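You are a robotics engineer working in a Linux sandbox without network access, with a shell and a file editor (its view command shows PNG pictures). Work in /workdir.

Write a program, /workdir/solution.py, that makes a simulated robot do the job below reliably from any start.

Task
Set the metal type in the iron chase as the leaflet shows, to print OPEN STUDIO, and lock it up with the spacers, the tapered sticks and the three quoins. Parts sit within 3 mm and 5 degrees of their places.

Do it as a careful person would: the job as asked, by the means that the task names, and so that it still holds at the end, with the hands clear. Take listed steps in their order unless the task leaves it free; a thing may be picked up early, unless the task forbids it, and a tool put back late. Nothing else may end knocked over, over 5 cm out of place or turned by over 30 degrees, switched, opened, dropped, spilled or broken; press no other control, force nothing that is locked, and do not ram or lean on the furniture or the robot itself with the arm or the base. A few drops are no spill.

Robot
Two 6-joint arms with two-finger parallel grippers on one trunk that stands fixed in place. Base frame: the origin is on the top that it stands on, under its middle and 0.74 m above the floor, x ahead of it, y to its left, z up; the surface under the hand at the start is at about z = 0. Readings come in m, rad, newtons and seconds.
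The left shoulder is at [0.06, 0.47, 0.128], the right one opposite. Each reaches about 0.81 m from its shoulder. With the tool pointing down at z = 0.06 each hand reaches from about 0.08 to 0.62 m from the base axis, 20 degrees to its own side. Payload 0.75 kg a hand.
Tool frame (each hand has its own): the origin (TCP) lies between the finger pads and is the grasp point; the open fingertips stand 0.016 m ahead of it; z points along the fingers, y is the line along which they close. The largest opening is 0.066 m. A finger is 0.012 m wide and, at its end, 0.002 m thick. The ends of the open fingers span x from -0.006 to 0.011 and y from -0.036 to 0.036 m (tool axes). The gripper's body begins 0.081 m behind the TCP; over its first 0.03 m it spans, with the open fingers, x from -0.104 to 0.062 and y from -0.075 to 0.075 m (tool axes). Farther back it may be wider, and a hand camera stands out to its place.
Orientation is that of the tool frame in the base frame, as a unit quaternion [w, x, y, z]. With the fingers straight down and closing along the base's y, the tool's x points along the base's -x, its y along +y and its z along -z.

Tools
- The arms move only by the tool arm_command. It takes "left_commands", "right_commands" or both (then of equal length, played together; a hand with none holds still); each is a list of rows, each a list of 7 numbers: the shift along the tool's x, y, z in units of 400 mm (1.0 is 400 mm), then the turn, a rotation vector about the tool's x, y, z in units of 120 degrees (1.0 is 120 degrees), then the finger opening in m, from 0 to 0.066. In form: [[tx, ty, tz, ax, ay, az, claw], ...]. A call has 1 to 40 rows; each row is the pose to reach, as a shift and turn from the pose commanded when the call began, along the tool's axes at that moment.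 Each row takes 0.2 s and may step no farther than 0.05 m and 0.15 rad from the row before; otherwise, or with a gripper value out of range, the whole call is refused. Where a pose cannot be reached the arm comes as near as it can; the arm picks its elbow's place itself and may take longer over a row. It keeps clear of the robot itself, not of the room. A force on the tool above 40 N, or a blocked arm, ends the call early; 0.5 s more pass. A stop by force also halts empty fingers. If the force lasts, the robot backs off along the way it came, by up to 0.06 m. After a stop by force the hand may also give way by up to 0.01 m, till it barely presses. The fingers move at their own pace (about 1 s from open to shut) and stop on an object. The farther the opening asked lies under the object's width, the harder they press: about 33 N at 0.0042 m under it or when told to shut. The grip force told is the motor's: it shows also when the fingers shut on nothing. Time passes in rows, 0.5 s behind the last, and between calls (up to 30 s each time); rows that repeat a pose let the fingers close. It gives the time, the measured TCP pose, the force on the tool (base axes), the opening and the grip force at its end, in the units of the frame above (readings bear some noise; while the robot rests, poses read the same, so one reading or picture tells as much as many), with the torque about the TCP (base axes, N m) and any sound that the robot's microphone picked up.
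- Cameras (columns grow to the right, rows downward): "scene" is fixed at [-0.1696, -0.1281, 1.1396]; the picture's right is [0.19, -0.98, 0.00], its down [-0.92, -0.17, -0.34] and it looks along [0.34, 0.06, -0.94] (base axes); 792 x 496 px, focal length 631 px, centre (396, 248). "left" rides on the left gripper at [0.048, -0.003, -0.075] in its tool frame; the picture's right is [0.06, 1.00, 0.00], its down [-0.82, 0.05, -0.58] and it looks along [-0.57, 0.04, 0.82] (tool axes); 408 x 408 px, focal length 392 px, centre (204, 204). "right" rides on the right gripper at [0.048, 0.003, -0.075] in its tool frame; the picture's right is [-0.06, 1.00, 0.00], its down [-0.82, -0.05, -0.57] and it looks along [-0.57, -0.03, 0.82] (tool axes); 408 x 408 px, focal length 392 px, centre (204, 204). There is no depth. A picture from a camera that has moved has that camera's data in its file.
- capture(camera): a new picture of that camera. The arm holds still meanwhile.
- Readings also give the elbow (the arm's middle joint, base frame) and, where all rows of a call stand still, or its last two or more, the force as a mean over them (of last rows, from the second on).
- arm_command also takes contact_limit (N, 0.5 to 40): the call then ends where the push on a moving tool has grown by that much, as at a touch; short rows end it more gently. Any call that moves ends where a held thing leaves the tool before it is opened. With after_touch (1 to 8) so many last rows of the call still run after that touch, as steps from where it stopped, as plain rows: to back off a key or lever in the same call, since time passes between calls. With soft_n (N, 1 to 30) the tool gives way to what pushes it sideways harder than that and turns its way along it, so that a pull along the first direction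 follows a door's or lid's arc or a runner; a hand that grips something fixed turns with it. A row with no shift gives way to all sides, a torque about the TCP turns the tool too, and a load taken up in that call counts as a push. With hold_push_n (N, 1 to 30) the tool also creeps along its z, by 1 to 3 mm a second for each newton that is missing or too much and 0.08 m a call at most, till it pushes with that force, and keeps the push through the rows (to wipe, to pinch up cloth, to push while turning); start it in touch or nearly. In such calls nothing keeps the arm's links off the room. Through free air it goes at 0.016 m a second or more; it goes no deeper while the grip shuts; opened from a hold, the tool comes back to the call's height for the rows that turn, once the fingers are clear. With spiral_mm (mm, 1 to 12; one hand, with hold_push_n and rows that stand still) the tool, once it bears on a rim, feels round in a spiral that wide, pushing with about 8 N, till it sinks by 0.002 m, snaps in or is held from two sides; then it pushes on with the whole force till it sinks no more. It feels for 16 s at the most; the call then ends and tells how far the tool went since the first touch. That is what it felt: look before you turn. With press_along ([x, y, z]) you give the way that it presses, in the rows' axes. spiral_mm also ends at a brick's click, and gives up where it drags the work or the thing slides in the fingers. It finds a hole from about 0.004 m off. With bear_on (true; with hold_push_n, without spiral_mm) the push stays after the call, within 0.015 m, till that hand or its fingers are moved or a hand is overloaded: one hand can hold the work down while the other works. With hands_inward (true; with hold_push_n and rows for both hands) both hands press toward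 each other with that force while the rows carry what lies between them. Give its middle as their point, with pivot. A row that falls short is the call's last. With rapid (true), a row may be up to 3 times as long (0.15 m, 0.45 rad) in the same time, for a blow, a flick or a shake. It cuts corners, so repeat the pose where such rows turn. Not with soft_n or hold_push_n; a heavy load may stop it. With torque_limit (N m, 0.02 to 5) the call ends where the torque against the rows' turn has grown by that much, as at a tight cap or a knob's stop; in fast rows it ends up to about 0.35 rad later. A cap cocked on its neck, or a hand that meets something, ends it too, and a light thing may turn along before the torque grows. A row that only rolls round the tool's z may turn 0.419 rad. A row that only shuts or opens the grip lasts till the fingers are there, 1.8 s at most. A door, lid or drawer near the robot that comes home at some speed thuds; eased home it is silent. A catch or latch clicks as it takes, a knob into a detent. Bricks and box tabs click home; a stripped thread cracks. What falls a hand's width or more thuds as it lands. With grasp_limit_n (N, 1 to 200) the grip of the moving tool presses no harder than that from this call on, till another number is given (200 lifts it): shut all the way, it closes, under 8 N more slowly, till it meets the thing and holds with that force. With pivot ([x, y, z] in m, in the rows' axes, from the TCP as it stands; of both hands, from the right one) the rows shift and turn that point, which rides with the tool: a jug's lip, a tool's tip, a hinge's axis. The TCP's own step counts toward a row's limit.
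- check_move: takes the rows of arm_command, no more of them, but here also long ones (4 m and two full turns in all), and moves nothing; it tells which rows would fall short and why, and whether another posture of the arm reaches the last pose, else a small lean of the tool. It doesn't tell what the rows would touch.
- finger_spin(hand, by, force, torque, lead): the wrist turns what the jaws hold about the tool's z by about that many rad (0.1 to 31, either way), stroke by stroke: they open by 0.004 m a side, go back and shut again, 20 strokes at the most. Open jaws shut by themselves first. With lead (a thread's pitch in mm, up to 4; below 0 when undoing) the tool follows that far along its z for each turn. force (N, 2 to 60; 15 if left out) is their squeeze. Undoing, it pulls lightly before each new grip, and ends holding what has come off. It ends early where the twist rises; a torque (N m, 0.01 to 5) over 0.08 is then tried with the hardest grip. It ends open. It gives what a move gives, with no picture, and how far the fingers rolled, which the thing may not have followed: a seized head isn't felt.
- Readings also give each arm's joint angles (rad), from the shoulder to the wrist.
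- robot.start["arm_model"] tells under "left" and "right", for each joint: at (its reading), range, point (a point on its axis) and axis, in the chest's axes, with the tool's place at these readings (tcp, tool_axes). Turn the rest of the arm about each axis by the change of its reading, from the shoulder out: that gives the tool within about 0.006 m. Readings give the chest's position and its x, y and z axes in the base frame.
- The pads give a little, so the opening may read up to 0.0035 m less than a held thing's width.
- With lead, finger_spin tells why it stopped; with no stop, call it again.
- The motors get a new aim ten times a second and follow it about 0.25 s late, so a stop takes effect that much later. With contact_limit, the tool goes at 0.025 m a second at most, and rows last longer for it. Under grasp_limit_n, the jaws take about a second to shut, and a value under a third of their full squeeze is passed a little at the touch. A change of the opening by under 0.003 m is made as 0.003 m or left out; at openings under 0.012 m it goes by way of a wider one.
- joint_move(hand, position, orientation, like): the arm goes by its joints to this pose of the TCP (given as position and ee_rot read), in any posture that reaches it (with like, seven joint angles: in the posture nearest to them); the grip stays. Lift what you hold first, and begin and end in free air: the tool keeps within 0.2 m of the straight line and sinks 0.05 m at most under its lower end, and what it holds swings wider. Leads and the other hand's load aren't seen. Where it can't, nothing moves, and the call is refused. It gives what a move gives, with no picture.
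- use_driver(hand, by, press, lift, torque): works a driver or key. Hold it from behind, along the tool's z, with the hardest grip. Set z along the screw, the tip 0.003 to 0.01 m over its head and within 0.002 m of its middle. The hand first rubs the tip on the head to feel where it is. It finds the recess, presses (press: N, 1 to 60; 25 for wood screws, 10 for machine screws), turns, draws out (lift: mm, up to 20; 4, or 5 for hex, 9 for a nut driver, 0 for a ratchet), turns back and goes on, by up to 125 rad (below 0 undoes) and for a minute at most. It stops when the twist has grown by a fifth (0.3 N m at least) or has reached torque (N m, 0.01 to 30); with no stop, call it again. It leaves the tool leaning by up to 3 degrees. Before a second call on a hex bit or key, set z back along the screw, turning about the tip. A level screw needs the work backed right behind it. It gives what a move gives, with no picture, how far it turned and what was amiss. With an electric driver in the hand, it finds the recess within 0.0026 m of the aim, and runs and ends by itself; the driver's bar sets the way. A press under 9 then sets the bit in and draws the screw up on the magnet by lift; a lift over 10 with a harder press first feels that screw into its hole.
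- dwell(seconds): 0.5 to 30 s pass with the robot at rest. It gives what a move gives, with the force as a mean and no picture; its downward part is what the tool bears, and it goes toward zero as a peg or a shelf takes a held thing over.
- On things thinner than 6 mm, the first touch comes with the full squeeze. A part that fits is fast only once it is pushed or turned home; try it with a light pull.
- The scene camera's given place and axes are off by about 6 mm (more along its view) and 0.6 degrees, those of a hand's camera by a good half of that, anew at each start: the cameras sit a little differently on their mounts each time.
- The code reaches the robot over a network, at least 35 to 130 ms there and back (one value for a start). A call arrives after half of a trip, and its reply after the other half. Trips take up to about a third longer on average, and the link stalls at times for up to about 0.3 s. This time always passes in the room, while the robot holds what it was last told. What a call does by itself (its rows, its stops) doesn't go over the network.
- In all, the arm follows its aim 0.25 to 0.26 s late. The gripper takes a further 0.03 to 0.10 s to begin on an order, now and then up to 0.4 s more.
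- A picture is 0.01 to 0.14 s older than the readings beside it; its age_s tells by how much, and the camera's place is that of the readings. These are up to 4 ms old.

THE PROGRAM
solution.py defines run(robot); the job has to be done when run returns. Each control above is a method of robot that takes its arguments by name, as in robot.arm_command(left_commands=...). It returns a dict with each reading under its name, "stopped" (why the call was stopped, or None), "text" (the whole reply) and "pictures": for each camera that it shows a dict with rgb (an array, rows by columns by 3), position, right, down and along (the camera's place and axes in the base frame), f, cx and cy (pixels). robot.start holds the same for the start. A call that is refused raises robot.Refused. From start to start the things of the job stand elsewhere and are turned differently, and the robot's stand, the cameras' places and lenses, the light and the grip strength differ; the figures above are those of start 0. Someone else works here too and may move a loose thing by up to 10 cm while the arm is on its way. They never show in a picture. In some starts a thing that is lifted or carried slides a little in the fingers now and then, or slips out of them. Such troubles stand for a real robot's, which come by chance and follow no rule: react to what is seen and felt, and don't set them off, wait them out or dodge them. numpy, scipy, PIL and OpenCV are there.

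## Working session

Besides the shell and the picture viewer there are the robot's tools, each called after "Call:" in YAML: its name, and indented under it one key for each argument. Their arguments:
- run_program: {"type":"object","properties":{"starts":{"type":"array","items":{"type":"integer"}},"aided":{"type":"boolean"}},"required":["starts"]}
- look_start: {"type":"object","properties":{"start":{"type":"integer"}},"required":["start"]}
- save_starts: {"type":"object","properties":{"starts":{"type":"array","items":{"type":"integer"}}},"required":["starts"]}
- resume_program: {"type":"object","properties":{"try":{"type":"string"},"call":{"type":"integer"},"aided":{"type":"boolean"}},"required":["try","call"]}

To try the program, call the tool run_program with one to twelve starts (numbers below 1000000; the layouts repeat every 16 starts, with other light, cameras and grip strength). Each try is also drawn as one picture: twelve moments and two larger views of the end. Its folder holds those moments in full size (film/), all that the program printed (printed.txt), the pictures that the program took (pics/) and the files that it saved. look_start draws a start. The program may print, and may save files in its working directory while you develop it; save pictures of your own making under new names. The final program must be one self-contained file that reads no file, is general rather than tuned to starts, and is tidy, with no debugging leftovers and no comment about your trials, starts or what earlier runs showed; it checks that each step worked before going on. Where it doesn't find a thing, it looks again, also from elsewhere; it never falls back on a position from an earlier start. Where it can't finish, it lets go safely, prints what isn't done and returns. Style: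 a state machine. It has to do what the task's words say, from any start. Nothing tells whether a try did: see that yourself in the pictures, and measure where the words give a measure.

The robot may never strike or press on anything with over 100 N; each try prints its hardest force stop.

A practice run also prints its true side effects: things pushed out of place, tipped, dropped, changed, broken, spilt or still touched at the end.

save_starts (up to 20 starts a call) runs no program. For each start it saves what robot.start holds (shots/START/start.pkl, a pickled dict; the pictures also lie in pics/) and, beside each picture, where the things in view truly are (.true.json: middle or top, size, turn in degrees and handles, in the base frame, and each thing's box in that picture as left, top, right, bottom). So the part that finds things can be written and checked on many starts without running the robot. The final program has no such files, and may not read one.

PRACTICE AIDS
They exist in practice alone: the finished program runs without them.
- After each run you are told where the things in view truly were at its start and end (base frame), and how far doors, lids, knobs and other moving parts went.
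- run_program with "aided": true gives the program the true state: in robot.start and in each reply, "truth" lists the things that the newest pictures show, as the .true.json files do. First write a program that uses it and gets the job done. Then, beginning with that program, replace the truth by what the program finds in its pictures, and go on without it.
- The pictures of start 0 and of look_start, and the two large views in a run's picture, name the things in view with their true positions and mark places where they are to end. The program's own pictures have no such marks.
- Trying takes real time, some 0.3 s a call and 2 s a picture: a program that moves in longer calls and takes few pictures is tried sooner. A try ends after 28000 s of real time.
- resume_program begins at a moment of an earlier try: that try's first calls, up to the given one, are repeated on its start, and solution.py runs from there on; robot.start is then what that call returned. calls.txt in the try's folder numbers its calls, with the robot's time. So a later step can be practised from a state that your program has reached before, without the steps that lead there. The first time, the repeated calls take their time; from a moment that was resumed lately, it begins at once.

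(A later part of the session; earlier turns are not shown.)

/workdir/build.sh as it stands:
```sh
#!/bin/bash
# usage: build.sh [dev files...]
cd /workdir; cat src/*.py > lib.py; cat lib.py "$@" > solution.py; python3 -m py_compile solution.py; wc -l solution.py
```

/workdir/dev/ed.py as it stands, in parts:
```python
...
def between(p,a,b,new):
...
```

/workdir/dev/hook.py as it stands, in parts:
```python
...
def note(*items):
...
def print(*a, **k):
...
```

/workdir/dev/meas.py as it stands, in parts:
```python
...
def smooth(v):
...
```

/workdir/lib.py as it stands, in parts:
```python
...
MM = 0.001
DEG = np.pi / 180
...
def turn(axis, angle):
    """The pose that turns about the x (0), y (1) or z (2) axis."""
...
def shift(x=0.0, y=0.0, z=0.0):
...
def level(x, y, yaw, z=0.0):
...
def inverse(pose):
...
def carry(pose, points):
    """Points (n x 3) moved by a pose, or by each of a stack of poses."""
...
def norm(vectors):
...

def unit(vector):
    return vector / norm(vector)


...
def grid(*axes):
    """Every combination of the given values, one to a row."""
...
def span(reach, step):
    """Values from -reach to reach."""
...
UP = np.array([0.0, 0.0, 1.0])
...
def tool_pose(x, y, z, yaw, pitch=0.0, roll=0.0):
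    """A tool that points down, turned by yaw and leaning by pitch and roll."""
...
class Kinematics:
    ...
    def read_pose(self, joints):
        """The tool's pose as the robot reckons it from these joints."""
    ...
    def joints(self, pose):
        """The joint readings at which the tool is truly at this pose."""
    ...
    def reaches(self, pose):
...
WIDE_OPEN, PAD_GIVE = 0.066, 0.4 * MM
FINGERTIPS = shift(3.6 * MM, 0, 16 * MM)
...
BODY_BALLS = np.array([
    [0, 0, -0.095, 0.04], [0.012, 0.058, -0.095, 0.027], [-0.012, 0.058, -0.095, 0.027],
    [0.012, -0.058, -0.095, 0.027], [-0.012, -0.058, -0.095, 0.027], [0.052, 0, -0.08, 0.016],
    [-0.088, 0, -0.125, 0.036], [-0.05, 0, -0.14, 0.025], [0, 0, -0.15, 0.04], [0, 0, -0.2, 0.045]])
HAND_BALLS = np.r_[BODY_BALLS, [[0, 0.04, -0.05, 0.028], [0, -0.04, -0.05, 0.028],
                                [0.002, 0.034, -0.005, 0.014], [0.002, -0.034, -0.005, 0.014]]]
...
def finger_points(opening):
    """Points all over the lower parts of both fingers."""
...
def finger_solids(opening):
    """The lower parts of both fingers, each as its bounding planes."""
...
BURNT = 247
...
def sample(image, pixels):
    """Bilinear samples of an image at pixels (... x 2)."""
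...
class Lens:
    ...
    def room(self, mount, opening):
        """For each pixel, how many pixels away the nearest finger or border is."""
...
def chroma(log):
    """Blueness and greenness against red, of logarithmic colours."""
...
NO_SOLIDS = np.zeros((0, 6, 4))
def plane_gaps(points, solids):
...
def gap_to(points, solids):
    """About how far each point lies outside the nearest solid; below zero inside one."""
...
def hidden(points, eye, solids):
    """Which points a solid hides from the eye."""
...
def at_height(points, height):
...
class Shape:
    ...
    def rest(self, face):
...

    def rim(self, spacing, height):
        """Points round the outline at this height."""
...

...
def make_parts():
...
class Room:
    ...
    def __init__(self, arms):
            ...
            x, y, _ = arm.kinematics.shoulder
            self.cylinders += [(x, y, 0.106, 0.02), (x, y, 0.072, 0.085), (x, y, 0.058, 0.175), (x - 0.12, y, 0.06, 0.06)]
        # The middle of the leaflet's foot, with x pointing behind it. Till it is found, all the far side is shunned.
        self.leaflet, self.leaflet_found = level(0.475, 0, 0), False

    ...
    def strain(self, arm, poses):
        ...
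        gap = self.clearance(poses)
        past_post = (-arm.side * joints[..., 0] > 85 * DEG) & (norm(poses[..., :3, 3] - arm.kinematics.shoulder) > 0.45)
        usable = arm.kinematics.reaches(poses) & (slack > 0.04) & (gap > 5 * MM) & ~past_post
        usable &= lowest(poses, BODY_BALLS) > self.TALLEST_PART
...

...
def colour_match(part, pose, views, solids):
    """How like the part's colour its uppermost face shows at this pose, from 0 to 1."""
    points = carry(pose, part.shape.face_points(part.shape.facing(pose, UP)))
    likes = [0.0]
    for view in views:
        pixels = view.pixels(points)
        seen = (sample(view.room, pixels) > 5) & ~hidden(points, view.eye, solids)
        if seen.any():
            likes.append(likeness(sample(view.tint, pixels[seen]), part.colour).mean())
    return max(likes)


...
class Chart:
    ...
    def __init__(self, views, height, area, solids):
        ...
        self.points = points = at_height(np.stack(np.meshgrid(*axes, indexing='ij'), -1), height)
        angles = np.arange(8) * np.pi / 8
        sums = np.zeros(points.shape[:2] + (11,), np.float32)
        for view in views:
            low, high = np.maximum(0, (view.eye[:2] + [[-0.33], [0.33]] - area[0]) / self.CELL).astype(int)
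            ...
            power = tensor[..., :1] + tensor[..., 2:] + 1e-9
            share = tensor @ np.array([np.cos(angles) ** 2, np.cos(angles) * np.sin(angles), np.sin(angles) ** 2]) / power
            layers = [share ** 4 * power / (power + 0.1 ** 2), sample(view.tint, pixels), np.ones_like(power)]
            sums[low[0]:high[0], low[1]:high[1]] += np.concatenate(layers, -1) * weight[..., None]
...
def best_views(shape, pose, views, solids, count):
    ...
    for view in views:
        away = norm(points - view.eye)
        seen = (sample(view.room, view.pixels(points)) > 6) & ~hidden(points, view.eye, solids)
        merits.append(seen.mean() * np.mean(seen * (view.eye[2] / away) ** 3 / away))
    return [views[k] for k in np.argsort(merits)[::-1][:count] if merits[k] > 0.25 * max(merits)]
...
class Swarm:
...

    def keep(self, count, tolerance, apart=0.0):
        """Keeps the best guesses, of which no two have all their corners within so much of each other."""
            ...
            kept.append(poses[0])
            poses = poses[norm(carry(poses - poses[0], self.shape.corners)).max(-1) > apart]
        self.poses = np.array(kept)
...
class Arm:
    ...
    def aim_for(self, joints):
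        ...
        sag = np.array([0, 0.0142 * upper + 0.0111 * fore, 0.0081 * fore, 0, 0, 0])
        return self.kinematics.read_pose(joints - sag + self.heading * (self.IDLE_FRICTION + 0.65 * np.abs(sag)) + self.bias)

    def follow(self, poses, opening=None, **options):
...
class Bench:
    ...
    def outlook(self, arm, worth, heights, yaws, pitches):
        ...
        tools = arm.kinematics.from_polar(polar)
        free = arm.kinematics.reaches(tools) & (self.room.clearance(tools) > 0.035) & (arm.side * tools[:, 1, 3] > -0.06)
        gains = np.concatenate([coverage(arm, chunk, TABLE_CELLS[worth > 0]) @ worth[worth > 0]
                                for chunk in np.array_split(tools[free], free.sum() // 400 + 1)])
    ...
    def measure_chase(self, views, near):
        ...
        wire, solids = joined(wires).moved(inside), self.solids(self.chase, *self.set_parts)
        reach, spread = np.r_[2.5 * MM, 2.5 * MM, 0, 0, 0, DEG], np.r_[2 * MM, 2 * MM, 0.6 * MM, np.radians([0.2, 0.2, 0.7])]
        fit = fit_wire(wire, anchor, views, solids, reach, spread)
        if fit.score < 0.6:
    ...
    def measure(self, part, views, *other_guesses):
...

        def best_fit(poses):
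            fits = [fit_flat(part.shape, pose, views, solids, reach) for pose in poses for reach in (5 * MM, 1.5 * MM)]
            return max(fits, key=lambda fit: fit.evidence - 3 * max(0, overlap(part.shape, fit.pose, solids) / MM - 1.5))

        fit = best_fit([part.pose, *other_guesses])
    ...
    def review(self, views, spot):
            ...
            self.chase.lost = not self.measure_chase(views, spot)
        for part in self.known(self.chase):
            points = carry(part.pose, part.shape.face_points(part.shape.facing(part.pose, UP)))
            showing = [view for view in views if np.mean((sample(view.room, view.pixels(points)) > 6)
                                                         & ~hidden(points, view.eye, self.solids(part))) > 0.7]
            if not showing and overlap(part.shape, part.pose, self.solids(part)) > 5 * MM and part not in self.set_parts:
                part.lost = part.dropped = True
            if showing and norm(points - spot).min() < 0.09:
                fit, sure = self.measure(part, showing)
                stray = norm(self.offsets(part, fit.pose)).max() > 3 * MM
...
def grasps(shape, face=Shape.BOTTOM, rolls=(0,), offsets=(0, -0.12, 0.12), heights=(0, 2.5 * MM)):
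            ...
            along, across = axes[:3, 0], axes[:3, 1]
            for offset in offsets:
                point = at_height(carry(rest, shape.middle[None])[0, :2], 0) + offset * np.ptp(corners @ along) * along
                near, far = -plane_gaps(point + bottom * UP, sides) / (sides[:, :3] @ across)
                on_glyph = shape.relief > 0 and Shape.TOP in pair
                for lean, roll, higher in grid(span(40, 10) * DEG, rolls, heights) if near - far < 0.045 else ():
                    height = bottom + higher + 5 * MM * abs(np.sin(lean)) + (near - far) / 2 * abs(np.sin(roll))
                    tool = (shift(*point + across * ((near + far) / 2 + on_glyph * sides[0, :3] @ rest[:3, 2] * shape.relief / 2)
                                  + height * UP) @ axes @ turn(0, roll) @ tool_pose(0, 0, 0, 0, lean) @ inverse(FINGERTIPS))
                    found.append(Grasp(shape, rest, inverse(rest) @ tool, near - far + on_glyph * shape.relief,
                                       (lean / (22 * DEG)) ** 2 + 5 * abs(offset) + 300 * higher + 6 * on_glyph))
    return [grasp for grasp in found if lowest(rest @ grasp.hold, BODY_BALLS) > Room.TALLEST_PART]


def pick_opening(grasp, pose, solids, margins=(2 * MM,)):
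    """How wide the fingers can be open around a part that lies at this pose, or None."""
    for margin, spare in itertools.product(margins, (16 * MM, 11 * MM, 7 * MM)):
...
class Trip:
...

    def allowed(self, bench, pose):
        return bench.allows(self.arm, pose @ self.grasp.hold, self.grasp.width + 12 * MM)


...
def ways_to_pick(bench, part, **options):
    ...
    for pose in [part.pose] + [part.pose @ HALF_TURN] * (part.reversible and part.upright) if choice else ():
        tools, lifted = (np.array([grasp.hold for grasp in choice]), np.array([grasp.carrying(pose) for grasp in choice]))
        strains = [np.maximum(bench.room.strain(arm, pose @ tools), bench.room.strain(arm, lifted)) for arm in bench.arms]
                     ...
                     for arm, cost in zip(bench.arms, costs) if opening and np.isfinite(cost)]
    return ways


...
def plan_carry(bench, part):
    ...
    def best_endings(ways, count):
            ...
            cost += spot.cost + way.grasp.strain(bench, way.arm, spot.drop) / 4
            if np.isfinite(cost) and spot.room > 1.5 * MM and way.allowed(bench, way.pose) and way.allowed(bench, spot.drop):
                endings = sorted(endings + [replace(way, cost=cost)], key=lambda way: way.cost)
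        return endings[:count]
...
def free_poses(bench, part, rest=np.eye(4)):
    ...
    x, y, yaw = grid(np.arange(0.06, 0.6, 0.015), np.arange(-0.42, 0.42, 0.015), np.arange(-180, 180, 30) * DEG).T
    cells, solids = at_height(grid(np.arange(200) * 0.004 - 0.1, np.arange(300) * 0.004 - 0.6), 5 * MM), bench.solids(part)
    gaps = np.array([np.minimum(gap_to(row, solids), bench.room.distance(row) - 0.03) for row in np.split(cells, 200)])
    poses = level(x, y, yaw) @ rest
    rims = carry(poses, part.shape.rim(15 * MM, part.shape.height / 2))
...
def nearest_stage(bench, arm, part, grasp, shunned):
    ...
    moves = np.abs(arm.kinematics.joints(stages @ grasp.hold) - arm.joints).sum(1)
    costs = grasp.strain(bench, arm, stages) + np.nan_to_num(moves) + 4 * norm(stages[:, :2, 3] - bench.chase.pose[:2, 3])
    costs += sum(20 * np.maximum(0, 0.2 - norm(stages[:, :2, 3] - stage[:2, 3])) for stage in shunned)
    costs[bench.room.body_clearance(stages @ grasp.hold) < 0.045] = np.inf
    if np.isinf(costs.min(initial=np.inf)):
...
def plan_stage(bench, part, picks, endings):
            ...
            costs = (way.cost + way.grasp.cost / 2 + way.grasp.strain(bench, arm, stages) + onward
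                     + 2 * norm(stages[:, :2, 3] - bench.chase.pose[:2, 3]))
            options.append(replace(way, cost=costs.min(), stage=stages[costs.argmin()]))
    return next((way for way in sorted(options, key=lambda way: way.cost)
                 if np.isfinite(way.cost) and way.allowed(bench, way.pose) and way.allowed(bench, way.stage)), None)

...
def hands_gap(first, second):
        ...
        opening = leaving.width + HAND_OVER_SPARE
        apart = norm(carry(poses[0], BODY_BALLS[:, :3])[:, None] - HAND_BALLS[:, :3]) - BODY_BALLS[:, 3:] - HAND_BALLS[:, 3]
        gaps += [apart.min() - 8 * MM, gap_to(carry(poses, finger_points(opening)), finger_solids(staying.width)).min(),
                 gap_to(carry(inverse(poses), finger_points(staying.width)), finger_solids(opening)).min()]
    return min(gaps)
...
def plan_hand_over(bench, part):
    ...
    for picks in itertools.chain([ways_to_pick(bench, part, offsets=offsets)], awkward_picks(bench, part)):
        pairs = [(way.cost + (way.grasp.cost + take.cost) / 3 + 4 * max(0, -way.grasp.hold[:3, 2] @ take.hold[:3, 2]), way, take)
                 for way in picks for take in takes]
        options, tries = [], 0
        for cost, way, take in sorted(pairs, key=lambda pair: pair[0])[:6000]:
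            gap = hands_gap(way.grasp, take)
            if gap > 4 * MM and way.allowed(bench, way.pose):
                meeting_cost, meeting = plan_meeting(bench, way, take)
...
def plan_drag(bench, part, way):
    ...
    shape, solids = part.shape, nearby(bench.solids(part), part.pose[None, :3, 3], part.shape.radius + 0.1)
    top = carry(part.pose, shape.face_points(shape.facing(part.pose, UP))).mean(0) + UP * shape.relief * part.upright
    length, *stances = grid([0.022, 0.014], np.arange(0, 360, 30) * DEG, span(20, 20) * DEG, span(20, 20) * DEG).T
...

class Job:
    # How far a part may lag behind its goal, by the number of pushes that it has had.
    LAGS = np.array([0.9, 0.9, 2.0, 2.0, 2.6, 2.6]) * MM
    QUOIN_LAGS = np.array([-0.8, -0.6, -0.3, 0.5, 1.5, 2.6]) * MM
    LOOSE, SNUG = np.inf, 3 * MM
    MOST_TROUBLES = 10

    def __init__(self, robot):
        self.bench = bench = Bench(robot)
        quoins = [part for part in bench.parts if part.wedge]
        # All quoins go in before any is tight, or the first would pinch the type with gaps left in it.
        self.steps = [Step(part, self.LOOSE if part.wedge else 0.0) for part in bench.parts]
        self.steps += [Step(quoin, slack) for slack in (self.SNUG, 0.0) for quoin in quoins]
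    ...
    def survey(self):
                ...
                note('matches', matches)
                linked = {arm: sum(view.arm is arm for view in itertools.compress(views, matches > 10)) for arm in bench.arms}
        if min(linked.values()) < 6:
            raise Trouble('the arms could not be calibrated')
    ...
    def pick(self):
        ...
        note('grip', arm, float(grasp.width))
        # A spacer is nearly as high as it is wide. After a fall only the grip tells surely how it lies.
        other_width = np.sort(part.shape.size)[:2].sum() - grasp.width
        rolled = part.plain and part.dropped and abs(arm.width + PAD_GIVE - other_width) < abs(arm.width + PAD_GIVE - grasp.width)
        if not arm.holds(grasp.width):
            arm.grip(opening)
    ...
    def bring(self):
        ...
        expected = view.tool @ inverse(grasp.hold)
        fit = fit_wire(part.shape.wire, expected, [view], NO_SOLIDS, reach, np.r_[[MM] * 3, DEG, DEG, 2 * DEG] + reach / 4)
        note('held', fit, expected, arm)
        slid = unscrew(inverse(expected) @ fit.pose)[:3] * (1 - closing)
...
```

View /workdir/view/a.png

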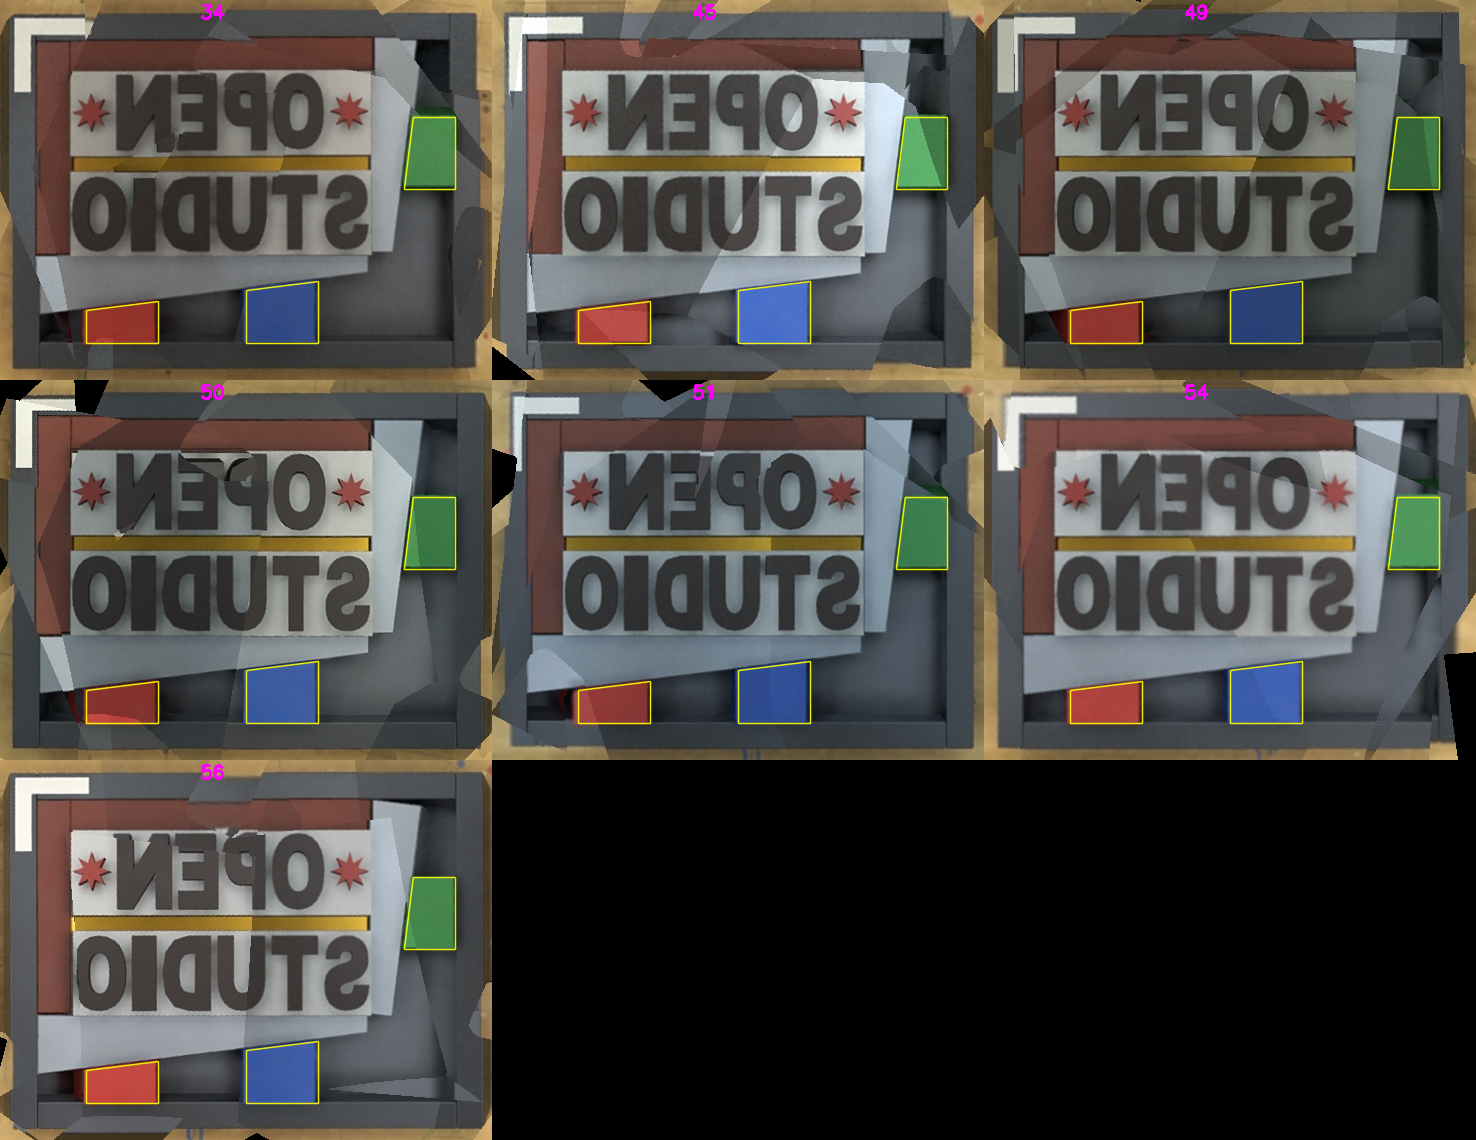

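View /workdir/runs/037_start51/film.png

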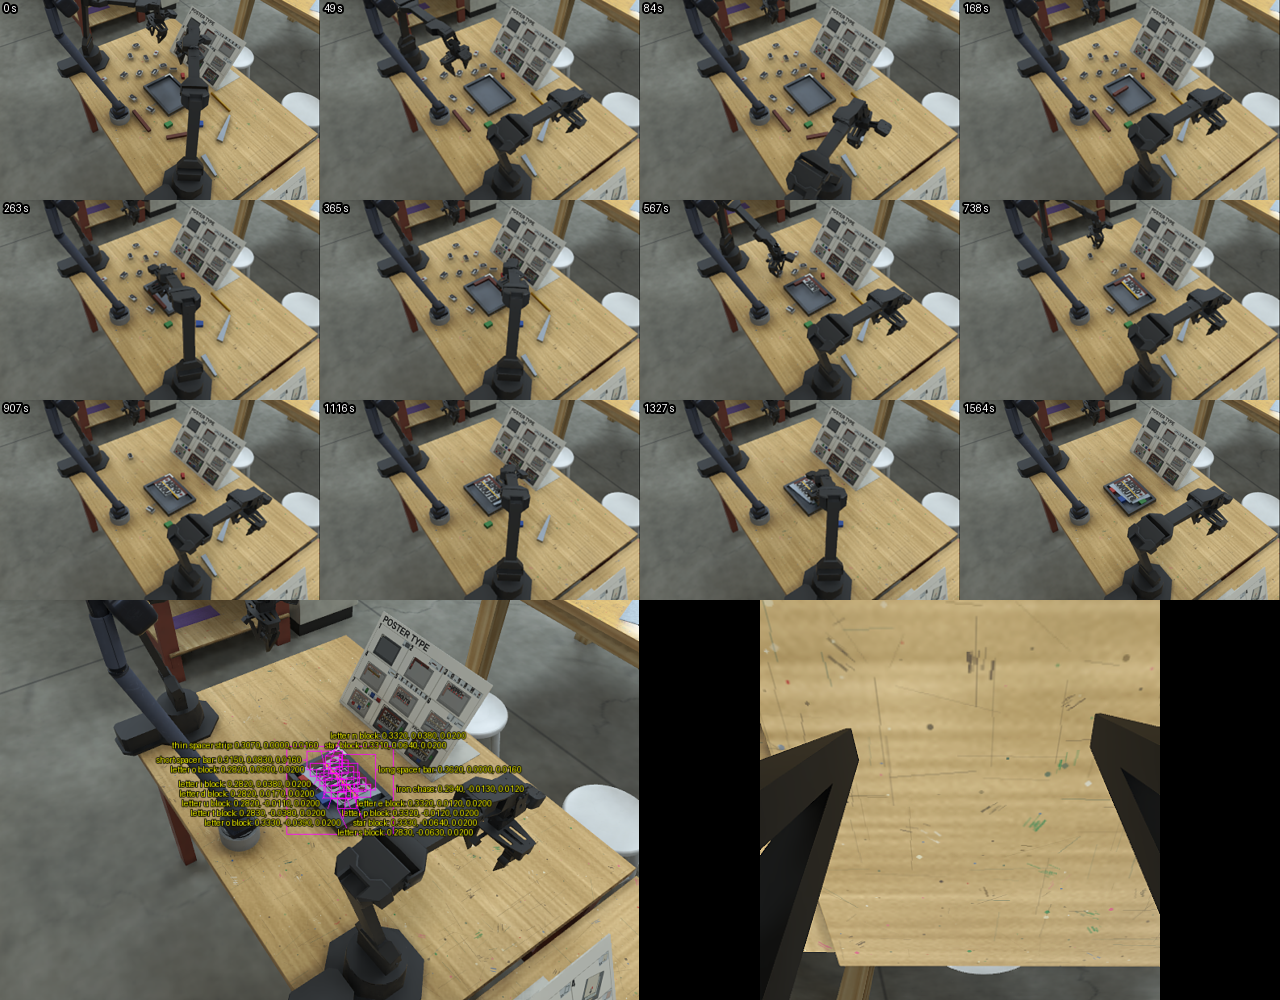

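```bash
cd /workdir; cat src/20_kin.py src/40_view.py src/45_calib.py; awk 'length>120 && !/note\(/ {print FILENAME":"FNR": "length}' src/*.py
```

```text
# ---------------------------------------------------------------------------------------------
# Kinematics. Joints: waist, shoulder, elbow, forearm roll, wrist pitch, wrist roll
# ---------------------------------------------------------------------------------------------

UPPER_ARM, UPPER_ARM_BEND, FOREARM, WRIST_TO_TCP = 0.30585, 0.19595, 0.3, 0.1998
JOINT_LOW = np.array([-2.4, -1.2, 0.42, -1.3, 0.3, -2.86])
JOINT_HIGH = np.array([2.4, 1.15, 2.9, 1.3, 2.08, 2.86])


class Kinematics:
    """One arm's geometry, and what has been learnt of how its readings are off."""

    # Joint offsets (6), shift and turn of the foot (6), shift and turn of the camera (6).
    SPREAD = np.r_[np.array([2, 1.5, 1.5, 5, 3, 5]) * DEG, [2 * MM] * 3, 0.4 * DEG, 0.4 * DEG, 1e-6,
                   [4 * MM] * 3, [0.4 * DEG] * 3]

    def __init__(self, shoulder, mount):
        self.shoulder = np.asarray(shoulder, float)
        self.given_mount = mount
        self.adopt(np.zeros(len(self.SPREAD)))

    def adopt(self, errors):
        self.errors = errors
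        self.offsets = errors[:6]
        self.foot = shift(*self.shoulder) @ screw(errors[6:12]) @ shift(*-self.shoulder)
        self.mount = shift(*errors[12:15]) @ self.given_mount @ screw(np.r_[0, 0, 0, errors[15:18]])

    def read_pose(self, joints):
        """The tool's pose as the robot reckons it from these joints."""
        q = np.moveaxis(joints, -1, 0)
        return (shift(*self.shoulder) @ turn(2, q[0]) @ turn(1, q[1] + UPPER_ARM_BEND) @ shift(z=UPPER_ARM)
                @ turn(1, q[2] - UPPER_ARM_BEND) @ shift(z=FOREARM)
                @ turn(2, q[3]) @ turn(1, q[4]) @ turn(2, q[5]) @ shift(z=WRIST_TO_TCP))

    def read_joints(self, pose):
        """The inverse of read_pose; NaN where the pose is out of reach."""
        wrist = pose[..., :3, 3] - WRIST_TO_TCP * pose[..., :3, 2] - self.shoulder
        out, reach = norm(wrist[..., :2]), norm(wrist)
        with np.errstate(invalid='ignore'):
            bend = np.arccos((reach ** 2 - UPPER_ARM ** 2 - FOREARM ** 2) / (2 * UPPER_ARM * FOREARM))
        waist = np.arctan2(wrist[..., 1], wrist[..., 0])
        lean = np.arctan2(out, wrist[..., 2]) - np.arctan2(FOREARM * np.sin(bend), UPPER_ARM + FOREARM * np.cos(bend))
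        rest = turn(1, -lean - bend) @ turn(2, -waist) @ pose
        return np.stack([waist, lean - UPPER_ARM_BEND, bend + UPPER_ARM_BEND,
                         np.arctan2(rest[..., 1, 2], rest[..., 0, 2]),
                         np.arccos(np.clip(rest[..., 2, 2], -1, 1)),
                         np.arctan2(rest[..., 2, 1], -rest[..., 2, 0])], -1)

    def pose(self, joints):
        """Where the tool truly is at these joint readings."""
        return self.foot @ self.read_pose(joints + self.offsets)

    def joints(self, pose):
        """The joint readings at which the tool is truly at this pose."""
        return self.read_joints(inverse(self.foot) @ pose) - self.offsets

    def reaches(self, pose):
        joints = self.joints(pose)
        both = np.stack([joints, joints + self.offsets])
        return np.all((both > JOINT_LOW) & (both < JOINT_HIGH), axis=(0, -1))

    def polar(self, pose):
        """Bearing, radius, height, yaw against the bearing, pitch and roll of a tool pose."""
        away = pose[:2, 3] - self.shoulder[:2]
        bearing = np.arctan2(away[1], away[0])
        yaw, pitch, roll = Rotation.from_matrix((pose @ DOWN)[:3, :3]).as_euler('ZYX')
        return np.array([bearing, norm(away), pose[2, 3], wrap(yaw - bearing), pitch, roll])

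    def from_polar(self, polar):
        bearing, radius, z, yaw, pitch, roll = np.moveaxis(polar, -1, 0)
        return tool_pose(self.shoulder[0] + radius * np.cos(bearing), self.shoulder[1] + radius * np.sin(bearing),
                         z, bearing + yaw, pitch, roll)


# ---------------------------------------------------------------------------------------------
# Pictures
# ---------------------------------------------------------------------------------------------

BURNT = 247


def camera_pose(shot):
    pose = shift(*shot['position'])
    pose[:3, :3] = Rotation.from_matrix(np.array([shot['right'], shot['down'], shot['along']]).T).as_matrix()
    return pose


def sample(image, pixels):
    """Bilinear samples of an image at pixels (... x 2)."""
    flat = np.clip(np.nan_to_num(pixels.reshape(-1, 2), nan=-9), -9, 9000).astype(np.float32)
    padded = np.pad(flat, ((0, 1024 - len(flat) % 1024), (0, 0))).reshape(-1, 1024, 2)
    values = cv2.remap(image, padded, None, cv2.INTER_LINEAR, borderMode=cv2.BORDER_CONSTANT)
    return values.reshape(-1, *image.shape[2:])[:len(flat)].reshape(pixels.shape[:-1] + image.shape[2:])


class Lens:
    def __init__(self, shot):
        self.rows, self.columns = shot['rgb'].shape[:2]
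        self.focal = shot['f']
        self.centre = np.array([shot['cx'], shot['cy']]) - 0.5

    def pixels(self, points):
        """Where points of the camera's frame show."""
        return points[..., :2] / np.maximum(points[..., 2:], 1e-3) * self.focal + self.centre

    def rays(self, pixels):
        flat = (pixels - self.centre) / self.focal
        return np.concatenate([flat, np.ones_like(flat[..., :1])], -1)

    def room(self, mount, opening):
        """For each pixel, how many pixels away the nearest finger or border is."""
        free = np.zeros((self.rows, self.columns), np.uint8)
        free[1:-1, 1:-1] = 1
        for side in (-1, 1):
            cuts = self.pixels(carry(inverse(mount), finger_corners(side, opening)))
            for lower, upper in zip(cuts, cuts[1:]):
                hull = cv2.convexHull(np.clip(np.r_[lower, upper], -2e4, 2e4).round().astype(np.int32))
                cv2.fillConvexPoly(free, hull, 0)
        return cv2.distanceTransform(free, cv2.DIST_L2, 3)


class View:
    """One picture of a hand's camera."""

    def __init__(self, arm, shot):
        self.arm, self.lens, self.opening = arm, arm.lens, arm.width
        self.rgb = np.asarray(shot['rgb'])[..., :3]
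        read = camera_pose(shot) @ inverse(arm.kinematics.given_mount)
        read[:3, 3] = arm.read[:3, 3]
        self.joints = arm.kinematics.read_joints(read)
        self.smooth = cv2.GaussianBlur(self.rgb.astype(np.float32), (0, 0), 0.7)
        self.log = np.log(self.smooth + 8)
        self.settle()

    def settle(self, nudge=np.eye(4)):
        """Works out the camera's place from the arm's calibration."""
        self.tool = self.arm.kinematics.pose(self.joints) @ nudge
        self.pose = self.tool @ self.arm.kinematics.mount
        self.eye = self.pose[:3, 3]
        self.room = self.lens.room(self.arm.kinematics.mount, self.opening)

    @cached_property
    def tint(self):
        """Each pixel's chroma against the table's. Where a warm colour is burnt out, it counts as table."""
        burnt = (self.smooth[..., 0] > BURNT) & (self.smooth[..., 2] < 0.87 * BURNT)
        return np.float32((chroma(self.log) - self.arm.wood) * ~burnt[..., None])

    def pixels(self, points):
        return self.lens.pixels((points - self.eye) @ self.pose[:3, :3])

    def on_plane(self, pixels, height):
        rays = self.lens.rays(pixels) @ self.pose[:3, :3].T
        return self.eye + rays * (height - self.eye[2]) / np.minimum(rays[..., 2:], -1e-3)


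def chroma(log):
    """Blueness and greenness against red, of logarithmic colours."""
    return np.stack([log[..., 2] - log[..., 0], log[..., 1] - log[..., 0]], -1)


# ---------------------------------------------------------------------------------------------
# Self-calibration on the table's grain
# ---------------------------------------------------------------------------------------------

GRAIN_HEIGHT = 0.5 * MM


def wood_chroma(views):
    """The table's colour as this camera gives it: the commonest warm colour in its pictures."""
    colours = np.concatenate([chroma(view.log)[(view.room > 15) & (view.smooth.max(-1) < BURNT)][::11] for view in views])
    colours = colours[(colours[:, 0] < -0.25) & (colours[:, 1] > -0.45)]
    middle = np.median(colours, 0)
    return np.median(colours[norm(colours - middle) < 0.15], 0)


def grain_features(view):
    """Marks in the table's grain: their pixels, their rough places and their descriptors."""
    cell, cells = 0.7 * MM, 560
    middle = view.on_plane(view.lens.centre - (0, 60), 0)
    steps = (np.arange(cells) - cells / 2) * cell
    points = np.stack([*np.meshgrid(middle[0] + steps, middle[1] + steps), np.zeros((cells, cells))], -1)
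    pixels = view.pixels(points)
    wood = (norm(sample(view.tint, pixels)) < 0.2) & (sample(view.room, pixels) > 8)
    wood = cv2.morphologyEx(wood.astype(np.uint8), cv2.MORPH_CLOSE, np.ones((11, 11)))
    grey = sample(view.log, pixels).mean(-1)
    grey = cv2.GaussianBlur(grey, (0, 0), 0.8) - cv2.GaussianBlur(grey, (0, 0), 7)
    marks, descriptors = cv2.SIFT_create(900, contrastThreshold=0.02).detectAndCompute(
        np.clip(128 + 900 * grey, 0, 255).astype(np.uint8), cv2.erode(wood, np.ones((13, 13))))
    if len(marks) < 12:
        return None
    places = middle[:2] + (np.array([mark.pt for mark in marks]) - 0.25 - cells / 2) * cell
    return view.pixels(np.c_[places, np.zeros(len(places))]), places, descriptors


def match_grain(views):
    """Rows of: two views' numbers and the rays along which they see the same mark."""
    found = [(number, grain_features(view)) for number, view in enumerate(views)]
    rows = []
    for (i, first), (j, second) in itertools.combinations([item for item in found if item[1]], 2):
        if norm(first[1].mean(0) - second[1].mean(0)) > 0.35:
            continue
        gaps = np.hypot(*(first[1].T[:, :, None] - second[1].T[:, None, :]))
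        pairs = cv2.BFMatcher().knnMatch(first[2], second[2], k=2, mask=(gaps < 0.1).astype(np.uint8))
        pairs = np.array([(pair[0].queryIdx, pair[0].trainIdx) for pair in pairs
                          if len(pair) == 2 and pair[0].distance < 0.75 * pair[1].distance])
        if len(pairs) < 12:
            continue
        warp, agree = cv2.findHomography(first[1][pairs[:, 0]] / MM, second[1][pairs[:, 1]] / MM, cv2.RANSAC, 0.9)
        if warp is None or agree.sum() < 12:
            continue
        pairs = pairs[agree[:, 0] > 0]
        for a, b in pairs[::len(pairs) // 50 + 1]:
            rows.append(np.r_[i, j, views[i].lens.rays(first[0][a]), views[j].lens.rays(second[0][b])])
    return np.array(rows).reshape(-1, 8)


def calibrate(arms, views):
    """Fits both arms' errors so that all pictures agree on the table. Gives each view's match count."""
    matches = match_grain(views)
    first, second = matches[:, 0].astype(int), matches[:, 1].astype(int)
    size = len(Kinematics.SPREAD)
    spread = np.r_[np.tile(Kinematics.SPREAD, len(arms)), np.tile([0.2 * MM] * 3 + [0.04 * DEG] * 3, len(views))]
    values = np.r_[np.concatenate([arm.kinematics.errors for arm in arms]), np.zeros(6 * len(views))]
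    joints = np.array([view.joints for view in views])
    owner = np.array([arms.index(view.arm) for view in views])

    def cameras(values):
        poses = np.zeros((len(views), 4, 4))
        nudges = screw(values[size * len(arms):].reshape(-1, 6))
        for number, arm in enumerate(arms):
            arm.kinematics.adopt(values[number * size:(number + 1) * size])
            own = owner == number
            poses[own] = arm.kinematics.pose(joints[own]) @ nudges[own] @ arm.kinematics.mount
        return poses

    def misses(a, b):
        rays = np.einsum('nij,nj->ni', a[:, :3, :3], matches[:, 2:5])
        marks = a[:, :3, 3] - rays * ((a[:, 2, 3] - GRAIN_HEIGHT) / rays[:, 2])[:, None]
        seen = np.einsum('nji,nj->ni', b[:, :3, :3], marks - b[:, :3, 3])
        return (seen[:, :2] / seen[:, 2:] - matches[:, 5:7]) * views[0].lens.focal

    tiny, rows = 1e-6, np.arange(len(matches))
    for round_number in range(18):
        poses = cameras(values)
        miss = misses(poses[first], poses[second])
        by_camera = np.zeros((len(matches), 2, len(views), 6))
        for axis, step in enumerate(screw(np.eye(6) * tiny)):
            by_camera[rows, :, first, axis] = (misses(poses[first] @ step, poses[second]) - miss) / tiny
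            by_camera[rows, :, second, axis] = (misses(poses[first], poses[second] @ step) - miss) / tiny
        chain = np.array([unscrew(inverse(poses) @ cameras(values + step)).ravel() / tiny
                          for step in np.eye(len(values)) * tiny]).T
        weight = np.repeat(2 / (1 + (norm(miss) / max(1.0, 80 * 0.65 ** round_number)) ** 2), 2)
        by_camera = by_camera.reshape(2 * len(matches), 6 * len(views))
        normal = chain.T @ (by_camera.T @ (by_camera * weight[:, None])) @ chain + np.diag(spread ** -2)
        slope = chain.T @ (by_camera.T @ (weight * miss.ravel())) + values / spread ** 2
        values = values - np.linalg.solve(normal, slope)
    cameras(values)
    for view, nudge in zip(views, screw(values[size * len(arms):].reshape(-1, 6))):
        view.settle(nudge)
    good = norm(miss) < 1.5
    return np.bincount(np.r_[first[good], second[good]], minlength=len(views))


src/45_calib.py:10: 122
src/55_room.py:22: 122
src/57_search.py:30: 122
src/60_arm.py:66: 125
src/70_bench.py:113: 121
src/70_bench.py:208: 125
src/70_bench.py:225: 121
src/70_bench.py:252: 121
src/75_plan.py:59: 129
src/75_plan.py:60: 124
src/75_plan.py:148: 122
src/75_plan.py:149: 122
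src/75_plan.py:152: 125
src/75_plan.py:180: 125
src/75_plan.py:201: 123
src/75_plan.py:212: 122
src/75_plan.py:252: 124
src/75_plan.py:289: 129
src/80_job.py:59: 126
src/80_job.py:155: 130
src/80_job.py:218: 123
```

```bash
cd /workdir && cat > /tmp/e.py <<'E'
from dev.ed import *
sub('45_calib', """    colours = np.concatenate([chroma(view.log)[(view.room > 15) & (view.smooth.max(-1) < BURNT)][::11] for view in views])
""", """    colours = np.concatenate([chroma(view.log)[(view.room > 15) & (view.smooth.max(-1) < BURNT)][::11]
                              for view in views])
""")
sub('55_room', """            self.cylinders += [(x, y, 0.106, 0.02), (x, y, 0.072, 0.085), (x, y, 0.058, 0.175), (x - 0.12, y, 0.06, 0.06)]
""", """            self.cylinders += [(x, y, 0.106, 0.02), (x, y, 0.072, 0.085), (x, y, 0.058, 0.175),
                               (x - 0.12, y, 0.06, 0.06)]
""")
sub('55_room', """        past_post = (-arm.side * joints[..., 0] > 85 * DEG) & (norm(poses[..., :3, 3] - arm.kinematics.shoulder) > 0.45)
""", """        stretch = norm(poses[..., :3, 3] - arm.kinematics.shoulder)
        past_post = (-arm.side * joints[..., 0] > 85 * DEG) & (stretch > 0.45)
""")
sub('57_search', """        angles = np.arange(8) * np.pi / 8
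""", """        angles = np.arange(8) * np.pi / 8
        directions = np.array([np.cos(angles) ** 2, np.cos(angles) * np.sin(angles), np.sin(angles) ** 2])
""")
sub('57_search', """            share = tensor @ np.array([np.cos(angles) ** 2, np.cos(angles) * np.sin(angles), np.sin(angles) ** 2]) / power
""", """            share = tensor @ directions / power
""")
sub('60_arm', """        return self.kinematics.read_pose(joints - sag + self.heading * (self.IDLE_FRICTION + 0.65 * np.abs(sag)) + self.bias)
""", """        friction = self.IDLE_FRICTION + 0.65 * np.abs(sag)
        return self.kinematics.read_pose(joints - sag + self.heading * friction + self.bias)
""")
sub('70_bench', """        free = arm.kinematics.reaches(tools) & (self.room.clearance(tools) > 0.035) & (arm.side * tools[:, 1, 3] > -0.06)
""", """        own_side = arm.side * tools[:, 1, 3] > -0.06
        free = own_side & arm.kinematics.reaches(tools) & (self.room.clearance(tools) > 0.035)
""")
sub('70_bench', """        reach, spread = np.r_[2.5 * MM, 2.5 * MM, 0, 0, 0, DEG], np.r_[2 * MM, 2 * MM, 0.6 * MM, np.radians([0.2, 0.2, 0.7])]
""", """        reach = np.array([2.5 * MM, 2.5 * MM, 0, 0, 0, DEG])
        spread = np.array([2 * MM, 2 * MM, 0.6 * MM, 0.2 * DEG, 0.2 * DEG, 0.7 * DEG])
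""")
sub('70_bench', """        def best_fit(poses):
            fits = [fit_flat(part.shape, pose, views, solids, reach) for pose in poses for reach in (5 * MM, 1.5 * MM)]
            return max(fits, key=lambda fit: fit.evidence - 3 * max(0, overlap(part.shape, fit.pose, solids) / MM - 1.5))
""", """        def merit(fit):
            return fit.evidence - 3 * max(0, overlap(part.shape, fit.pose, solids) / MM - 1.5)

        def best_fit(poses):
            fits = [fit_flat(part.shape, pose, views, solids, reach) for pose in poses for reach in (5 * MM, 1.5 * MM)]
            return max(fits, key=merit)
""")
between('70_bench', "        for part in self.known(self.chase):\n", "                fit, sure = self.measure(part, showing)", """        for part in self.known(self.chase):
            points, solids = carry(part.pose, part.shape.face_points(part.shape.facing(part.pose, UP))), self.solids(part)
            showing = [view for view in views
                       if np.mean((sample(view.room, view.pixels(points)) > 6) & ~hidden(points, view.eye, solids)) > 0.7]
            if not showing and part not in self.set_parts and overlap(part.shape, part.pose, solids) > 5 * MM:
                part.lost = part.dropped = True
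            if showing and norm(points - spot).min() < 0.09:
""")
sub('70_bench', """            points, solids = carry(part.pose, part.shape.face_points(part.shape.facing(part.pose, UP))), self.solids(part)
            showing = [view for view in views
                       if np.mean((sample(view.room, view.pixels(points)) > 6) & ~hidden(points, view.eye, solids)) > 0.7]
""", """            points, solids = part.shape.upper_points(part.pose), self.solids(part)
            showing = [view for view in views if view.shows(points, solids).mean() > 0.7]
""")
sub('50_shapes', """    def rim(self, spacing, height):""", """    def upper_points(self, pose):
        \"\"\"Points spread over the face that is uppermost at this pose.\"\"\"
        return carry(pose, self.face_points(self.facing(pose, UP)))

    def rim(self, spacing, height):""")
sub('40_view', """    def on_plane(self, pixels, height):""", """    def shows(self, points, solids):
        \"\"\"Which points are in the picture, hidden neither by the fingers nor by these solids.\"\"\"
        return (sample(self.room, self.pixels(points)) > 6) & ~hidden(points, self.eye, solids)

    def on_plane(self, pixels, height):""")
sub('56_fit', """    points = carry(pose, part.shape.face_points(part.shape.facing(pose, UP)))
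    likes = [0.0]
    for view in views:
        pixels = view.pixels(points)
        seen = (sample(view.room, pixels) > 5) & ~hidden(points, view.eye, solids)
        if seen.any():
            likes.append(likeness(sample(view.tint, pixels[seen]), part.colour).mean())
""", """    points, likes = part.shape.upper_points(pose), [0.0]
    for view in views:
        seen = view.shows(points, solids)
        if seen.any():
            likes.append(likeness(sample(view.tint, view.pixels(points[seen])), part.colour).mean())
""")
sub('57_search', """        away = norm(points - view.eye)
        seen = (sample(view.room, view.pixels(points)) > 6) & ~hidden(points, view.eye, solids)
""", """        away, seen = norm(points - view.eye), view.shows(points, solids)
""")
sub('75_plan', "top = carry(part.pose, shape.face_points(shape.facing(part.pose, UP))).mean(0) + UP", "top = shape.upper_points(part.pose).mean(0) + UP")
between('75_plan', "            for offset in offsets:\n", "    return [grasp for grasp in found", """            on_glyph = shape.relief > 0 and Shape.TOP in pair
            for offset in offsets:
                point = at_height(carry(rest, shape.middle[None])[0, :2], 0) + offset * np.ptp(corners @ along) * along
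                near, far = -plane_gaps(point + bottom * UP, sides) / (sides[:, :3] @ across)
                point += across * (near + far + on_glyph * shape.relief * sides[0, :3] @ rest[:3, 2]) / 2
                for lean, roll, higher in grid(span(40, 10) * DEG, rolls, heights) if near - far < 0.045 else ():
                    height = bottom + higher + 5 * MM * abs(np.sin(lean)) + (near - far) / 2 * abs(np.sin(roll))
                    tips = shift(*point + height * UP) @ axes @ turn(0, roll) @ tool_pose(0, 0, 0, 0, lean)
                    cost = (lean / (22 * DEG)) ** 2 + 5 * abs(offset) + 300 * higher + 6 * on_glyph
                    found.append(Grasp(shape, rest, inverse(rest) @ tips @ inverse(FINGERTIPS),
                                       near - far + on_glyph * shape.relief, cost))
""")
between('75_plan', "        tools, lifted = (np.array", "    return ways\n", """        tools = np.array([(pose @ grasp.hold, grasp.carrying(pose)) for grasp in choice])
        strains = [bench.room.strain(arm, tools).max(1) for arm in bench.arms]
        for grasp, costs in zip(choice, np.transpose(strains)):
            opening = np.isfinite(costs).any() and pick_opening(grasp, pose, solids)
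            cramped = (grasp.width + 16 * MM - opening) / (9 * MM) if opening else np.inf
            ways += [Trip(arm, grasp, pose, cost + bad_luck(part, arm, grasp))
                     for arm, cost in zip(bench.arms, costs + cramped) if np.isfinite(cost)]
""")
sub('75_plan', """            if np.isfinite(cost) and spot.room > 1.5 * MM and way.allowed(bench, way.pose) and way.allowed(bench, spot.drop):
""", """            if np.isfinite(cost) and spot.room > 1.5 * MM and way.allowed(bench, spot.drop):
""")
sub('75_plan', """    def allowed(self, bench, pose):
        return bench.allows(self.arm, pose @ self.grasp.hold, self.grasp.width + 12 * MM)
""", """    def allowed(self, bench, *goals):
        \"\"\"Whether the robot lets the hand get to the part, and with it to these goals.\"\"\"
        return all(bench.allows(self.arm, pose @ self.grasp.hold, self.grasp.width + 12 * MM)
                   for pose in (self.pose, *goals))
""")
sub('75_plan', "way.allowed(bench, way.pose) and way.allowed(bench, way.stage))", "way.allowed(bench, way.stage))")
sub('75_plan', "if gap > 4 * MM and way.allowed(bench, way.pose):", "if gap > 4 * MM and way.allowed(bench):")
sub('75_plan', """    cells, solids = at_height(grid(np.arange(200) * 0.004 - 0.1, np.arange(300) * 0.004 - 0.6), 5 * MM), bench.solids(part)
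    gaps = np.array([np.minimum(gap_to(row, solids), bench.room.distance(row) - 0.03) for row in np.split(cells, 200)])
""", """    cells = at_height(grid(np.arange(200) * 0.004 - 0.1, np.arange(300) * 0.004 - 0.6), 5 * MM)
    solids = bench.solids(part)
    gaps = np.array([np.minimum(gap_to(row, solids), bench.room.distance(row) - 0.03) for row in np.split(cells, 200)])
""")
sub('75_plan', """    costs = grasp.strain(bench, arm, stages) + np.nan_to_num(moves) + 4 * norm(stages[:, :2, 3] - bench.chase.pose[:2, 3])
    costs += sum(20 * np.maximum(0, 0.2 - norm(stages[:, :2, 3] - stage[:2, 3])) for stage in shunned)
""", """    costs = grasp.strain(bench, arm, stages) + np.nan_to_num(moves) + 4 * apart(stages, bench.chase.pose)
    costs += sum(20 * np.maximum(0, 0.2 - apart(stages, stage)) for stage in shunned)
""")
sub('75_plan', """                     + 2 * norm(stages[:, :2, 3] - bench.chase.pose[:2, 3]))""", """                     + 2 * apart(stages, bench.chase.pose))""")
sub('10_base', """def unit(vector):""", """def apart(first, second):
    \"\"\"How far apart two poses lie on the level.\"\"\"
    return norm(first[..., :2, 3] - second[..., :2, 3])


def unit(vector):""")
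sub('75_plan', """        apart = norm(carry(poses[0], BODY_BALLS[:, :3])[:, None] - HAND_BALLS[:, :3]) - BODY_BALLS[:, 3:] - HAND_BALLS[:, 3]
        gaps += [apart.min() - 8 * MM, gap_to(carry(poses, finger_points(opening)), finger_solids(staying.width)).min(),
""", """        centres = norm(carry(poses[0], BODY_BALLS[:, :3])[:, None] - HAND_BALLS[:, :3])
        gaps += [(centres - BODY_BALLS[:, 3:] - HAND_BALLS[:, 3]).min() - 8 * MM,
                 gap_to(carry(poses, finger_points(opening)), finger_solids(staying.width)).min(),
""")
sub('58_tumbled', "def keep(self, count, tolerance, apart=0.0):", "def keep(self, count, tolerance, spacing=0.0):")
sub('58_tumbled', ".max(-1) > apart]", ".max(-1) > spacing]")
sub('75_plan', """        pairs = [(way.cost + (way.grasp.cost + take.cost) / 3 + 4 * max(0, -way.grasp.hold[:3, 2] @ take.hold[:3, 2]), way, take)
                 for way in picks for take in takes]
""", """        pairs = [(way.cost + (way.grasp.cost + take.cost) / 3 + 4 * max(0, -way.grasp.hold[:3, 2] @ take.hold[:3, 2]),
                  way, take) for way in picks for take in takes]
""")
sub('80_job', """                linked = {arm: sum(view.arm is arm for view in itertools.compress(views, matches > 10)) for arm in bench.arms}
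""", """                owners = [view.arm for view in itertools.compress(views, matches > 10)]
                linked = {arm: owners.count(arm) for arm in bench.arms}
""")
between('80_job', "        # A spacer is nearly as high as it is wide.", "        if not arm.holds(grasp.width):", """        # A spacer is nearly as high as it is wide. After a fall only the grip tells surely how it lies.
        felt, other_width = arm.width + PAD_GIVE, np.sort(part.shape.size)[:2].sum() - grasp.width
        rolled = part.plain and part.dropped and abs(felt - other_width) < abs(felt - grasp.width)
""")
sub('80_job', """        fit = fit_wire(part.shape.wire, expected, [view], NO_SOLIDS, reach, np.r_[[MM] * 3, DEG, DEG, 2 * DEG] + reach / 4)
""", """        spread = np.array([MM, MM, MM, DEG, DEG, 2 * DEG]) + reach / 4
        fit = fit_wire(part.shape.wire, expected, [view], NO_SOLIDS, reach, spread)
""")
sub('80_job', """class Job:
""", """class Job:
    \"\"\"The way of one part:

        choose -> pick -> lift -> bring -> put_down -> inspect -> judge -> choose
                                                          ^-- push <--'

    It begins with survey, and ends with prove and finish. A tumbled part goes from lift through
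    hand_over. Any trouble leads to recover, and from there to examine and, for a lost thing, to seek.
    Where the fingers cannot get at a part, make_room and drag help.
    \"\"\"

""")
E
./py /tmp/e.py && ./build.sh dev/hook.py dev/drop.py && awk 'length>120 && !/note\(/ {print FILENAME":"FNR": "length}' src/*.py
cat > final.sh <<'E'
#!/bin/bash
# the program without development notes
cd /workdir; cat src/*.py | grep -v '^ *note(' | sed -e :a -e '/^\n*$/{$d;N;ba' -e '}' > solution.py; python3 -m py_compile solution.py; wc -l solution.py; grep -n "note(" solution.py
E
chmod +x final.sh; python3 -m pyflakes lib.py 2>&1 | head -3
cat > /tmp/cmp.py <<'E'
import importlib.util,sys,subprocess,numpy as np
subprocess.run('cat src_v3/*.py > /tmp/old_lib.py',shell=True)
sys.path.insert(0,'/tmp'); sys.path.insert(0,'/workdir')
import old_lib as A, lib as B
worst=0
for p,q in zip(A.make_parts(),B.make_parts()):
    for face in range(6):
        a=A.grasps(p.shape,face,rolls=(0,0.2)); b=B.grasps(q.shape,face,rolls=(0,0.2)); assert len(a)==len(b)
        for g,h in zip(a,b): worst=max(worst,np.abs(g.hold-h.hold).max(),abs(g.width-h.width),abs(g.cost-h.cost))
print('grasps differ by',worst)
E
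python3 /tmp/cmp.py
```

```text
2663 solution.py
python3.13: No module named pyflakes
grasps differ by 1.3877787807814457e-17
```

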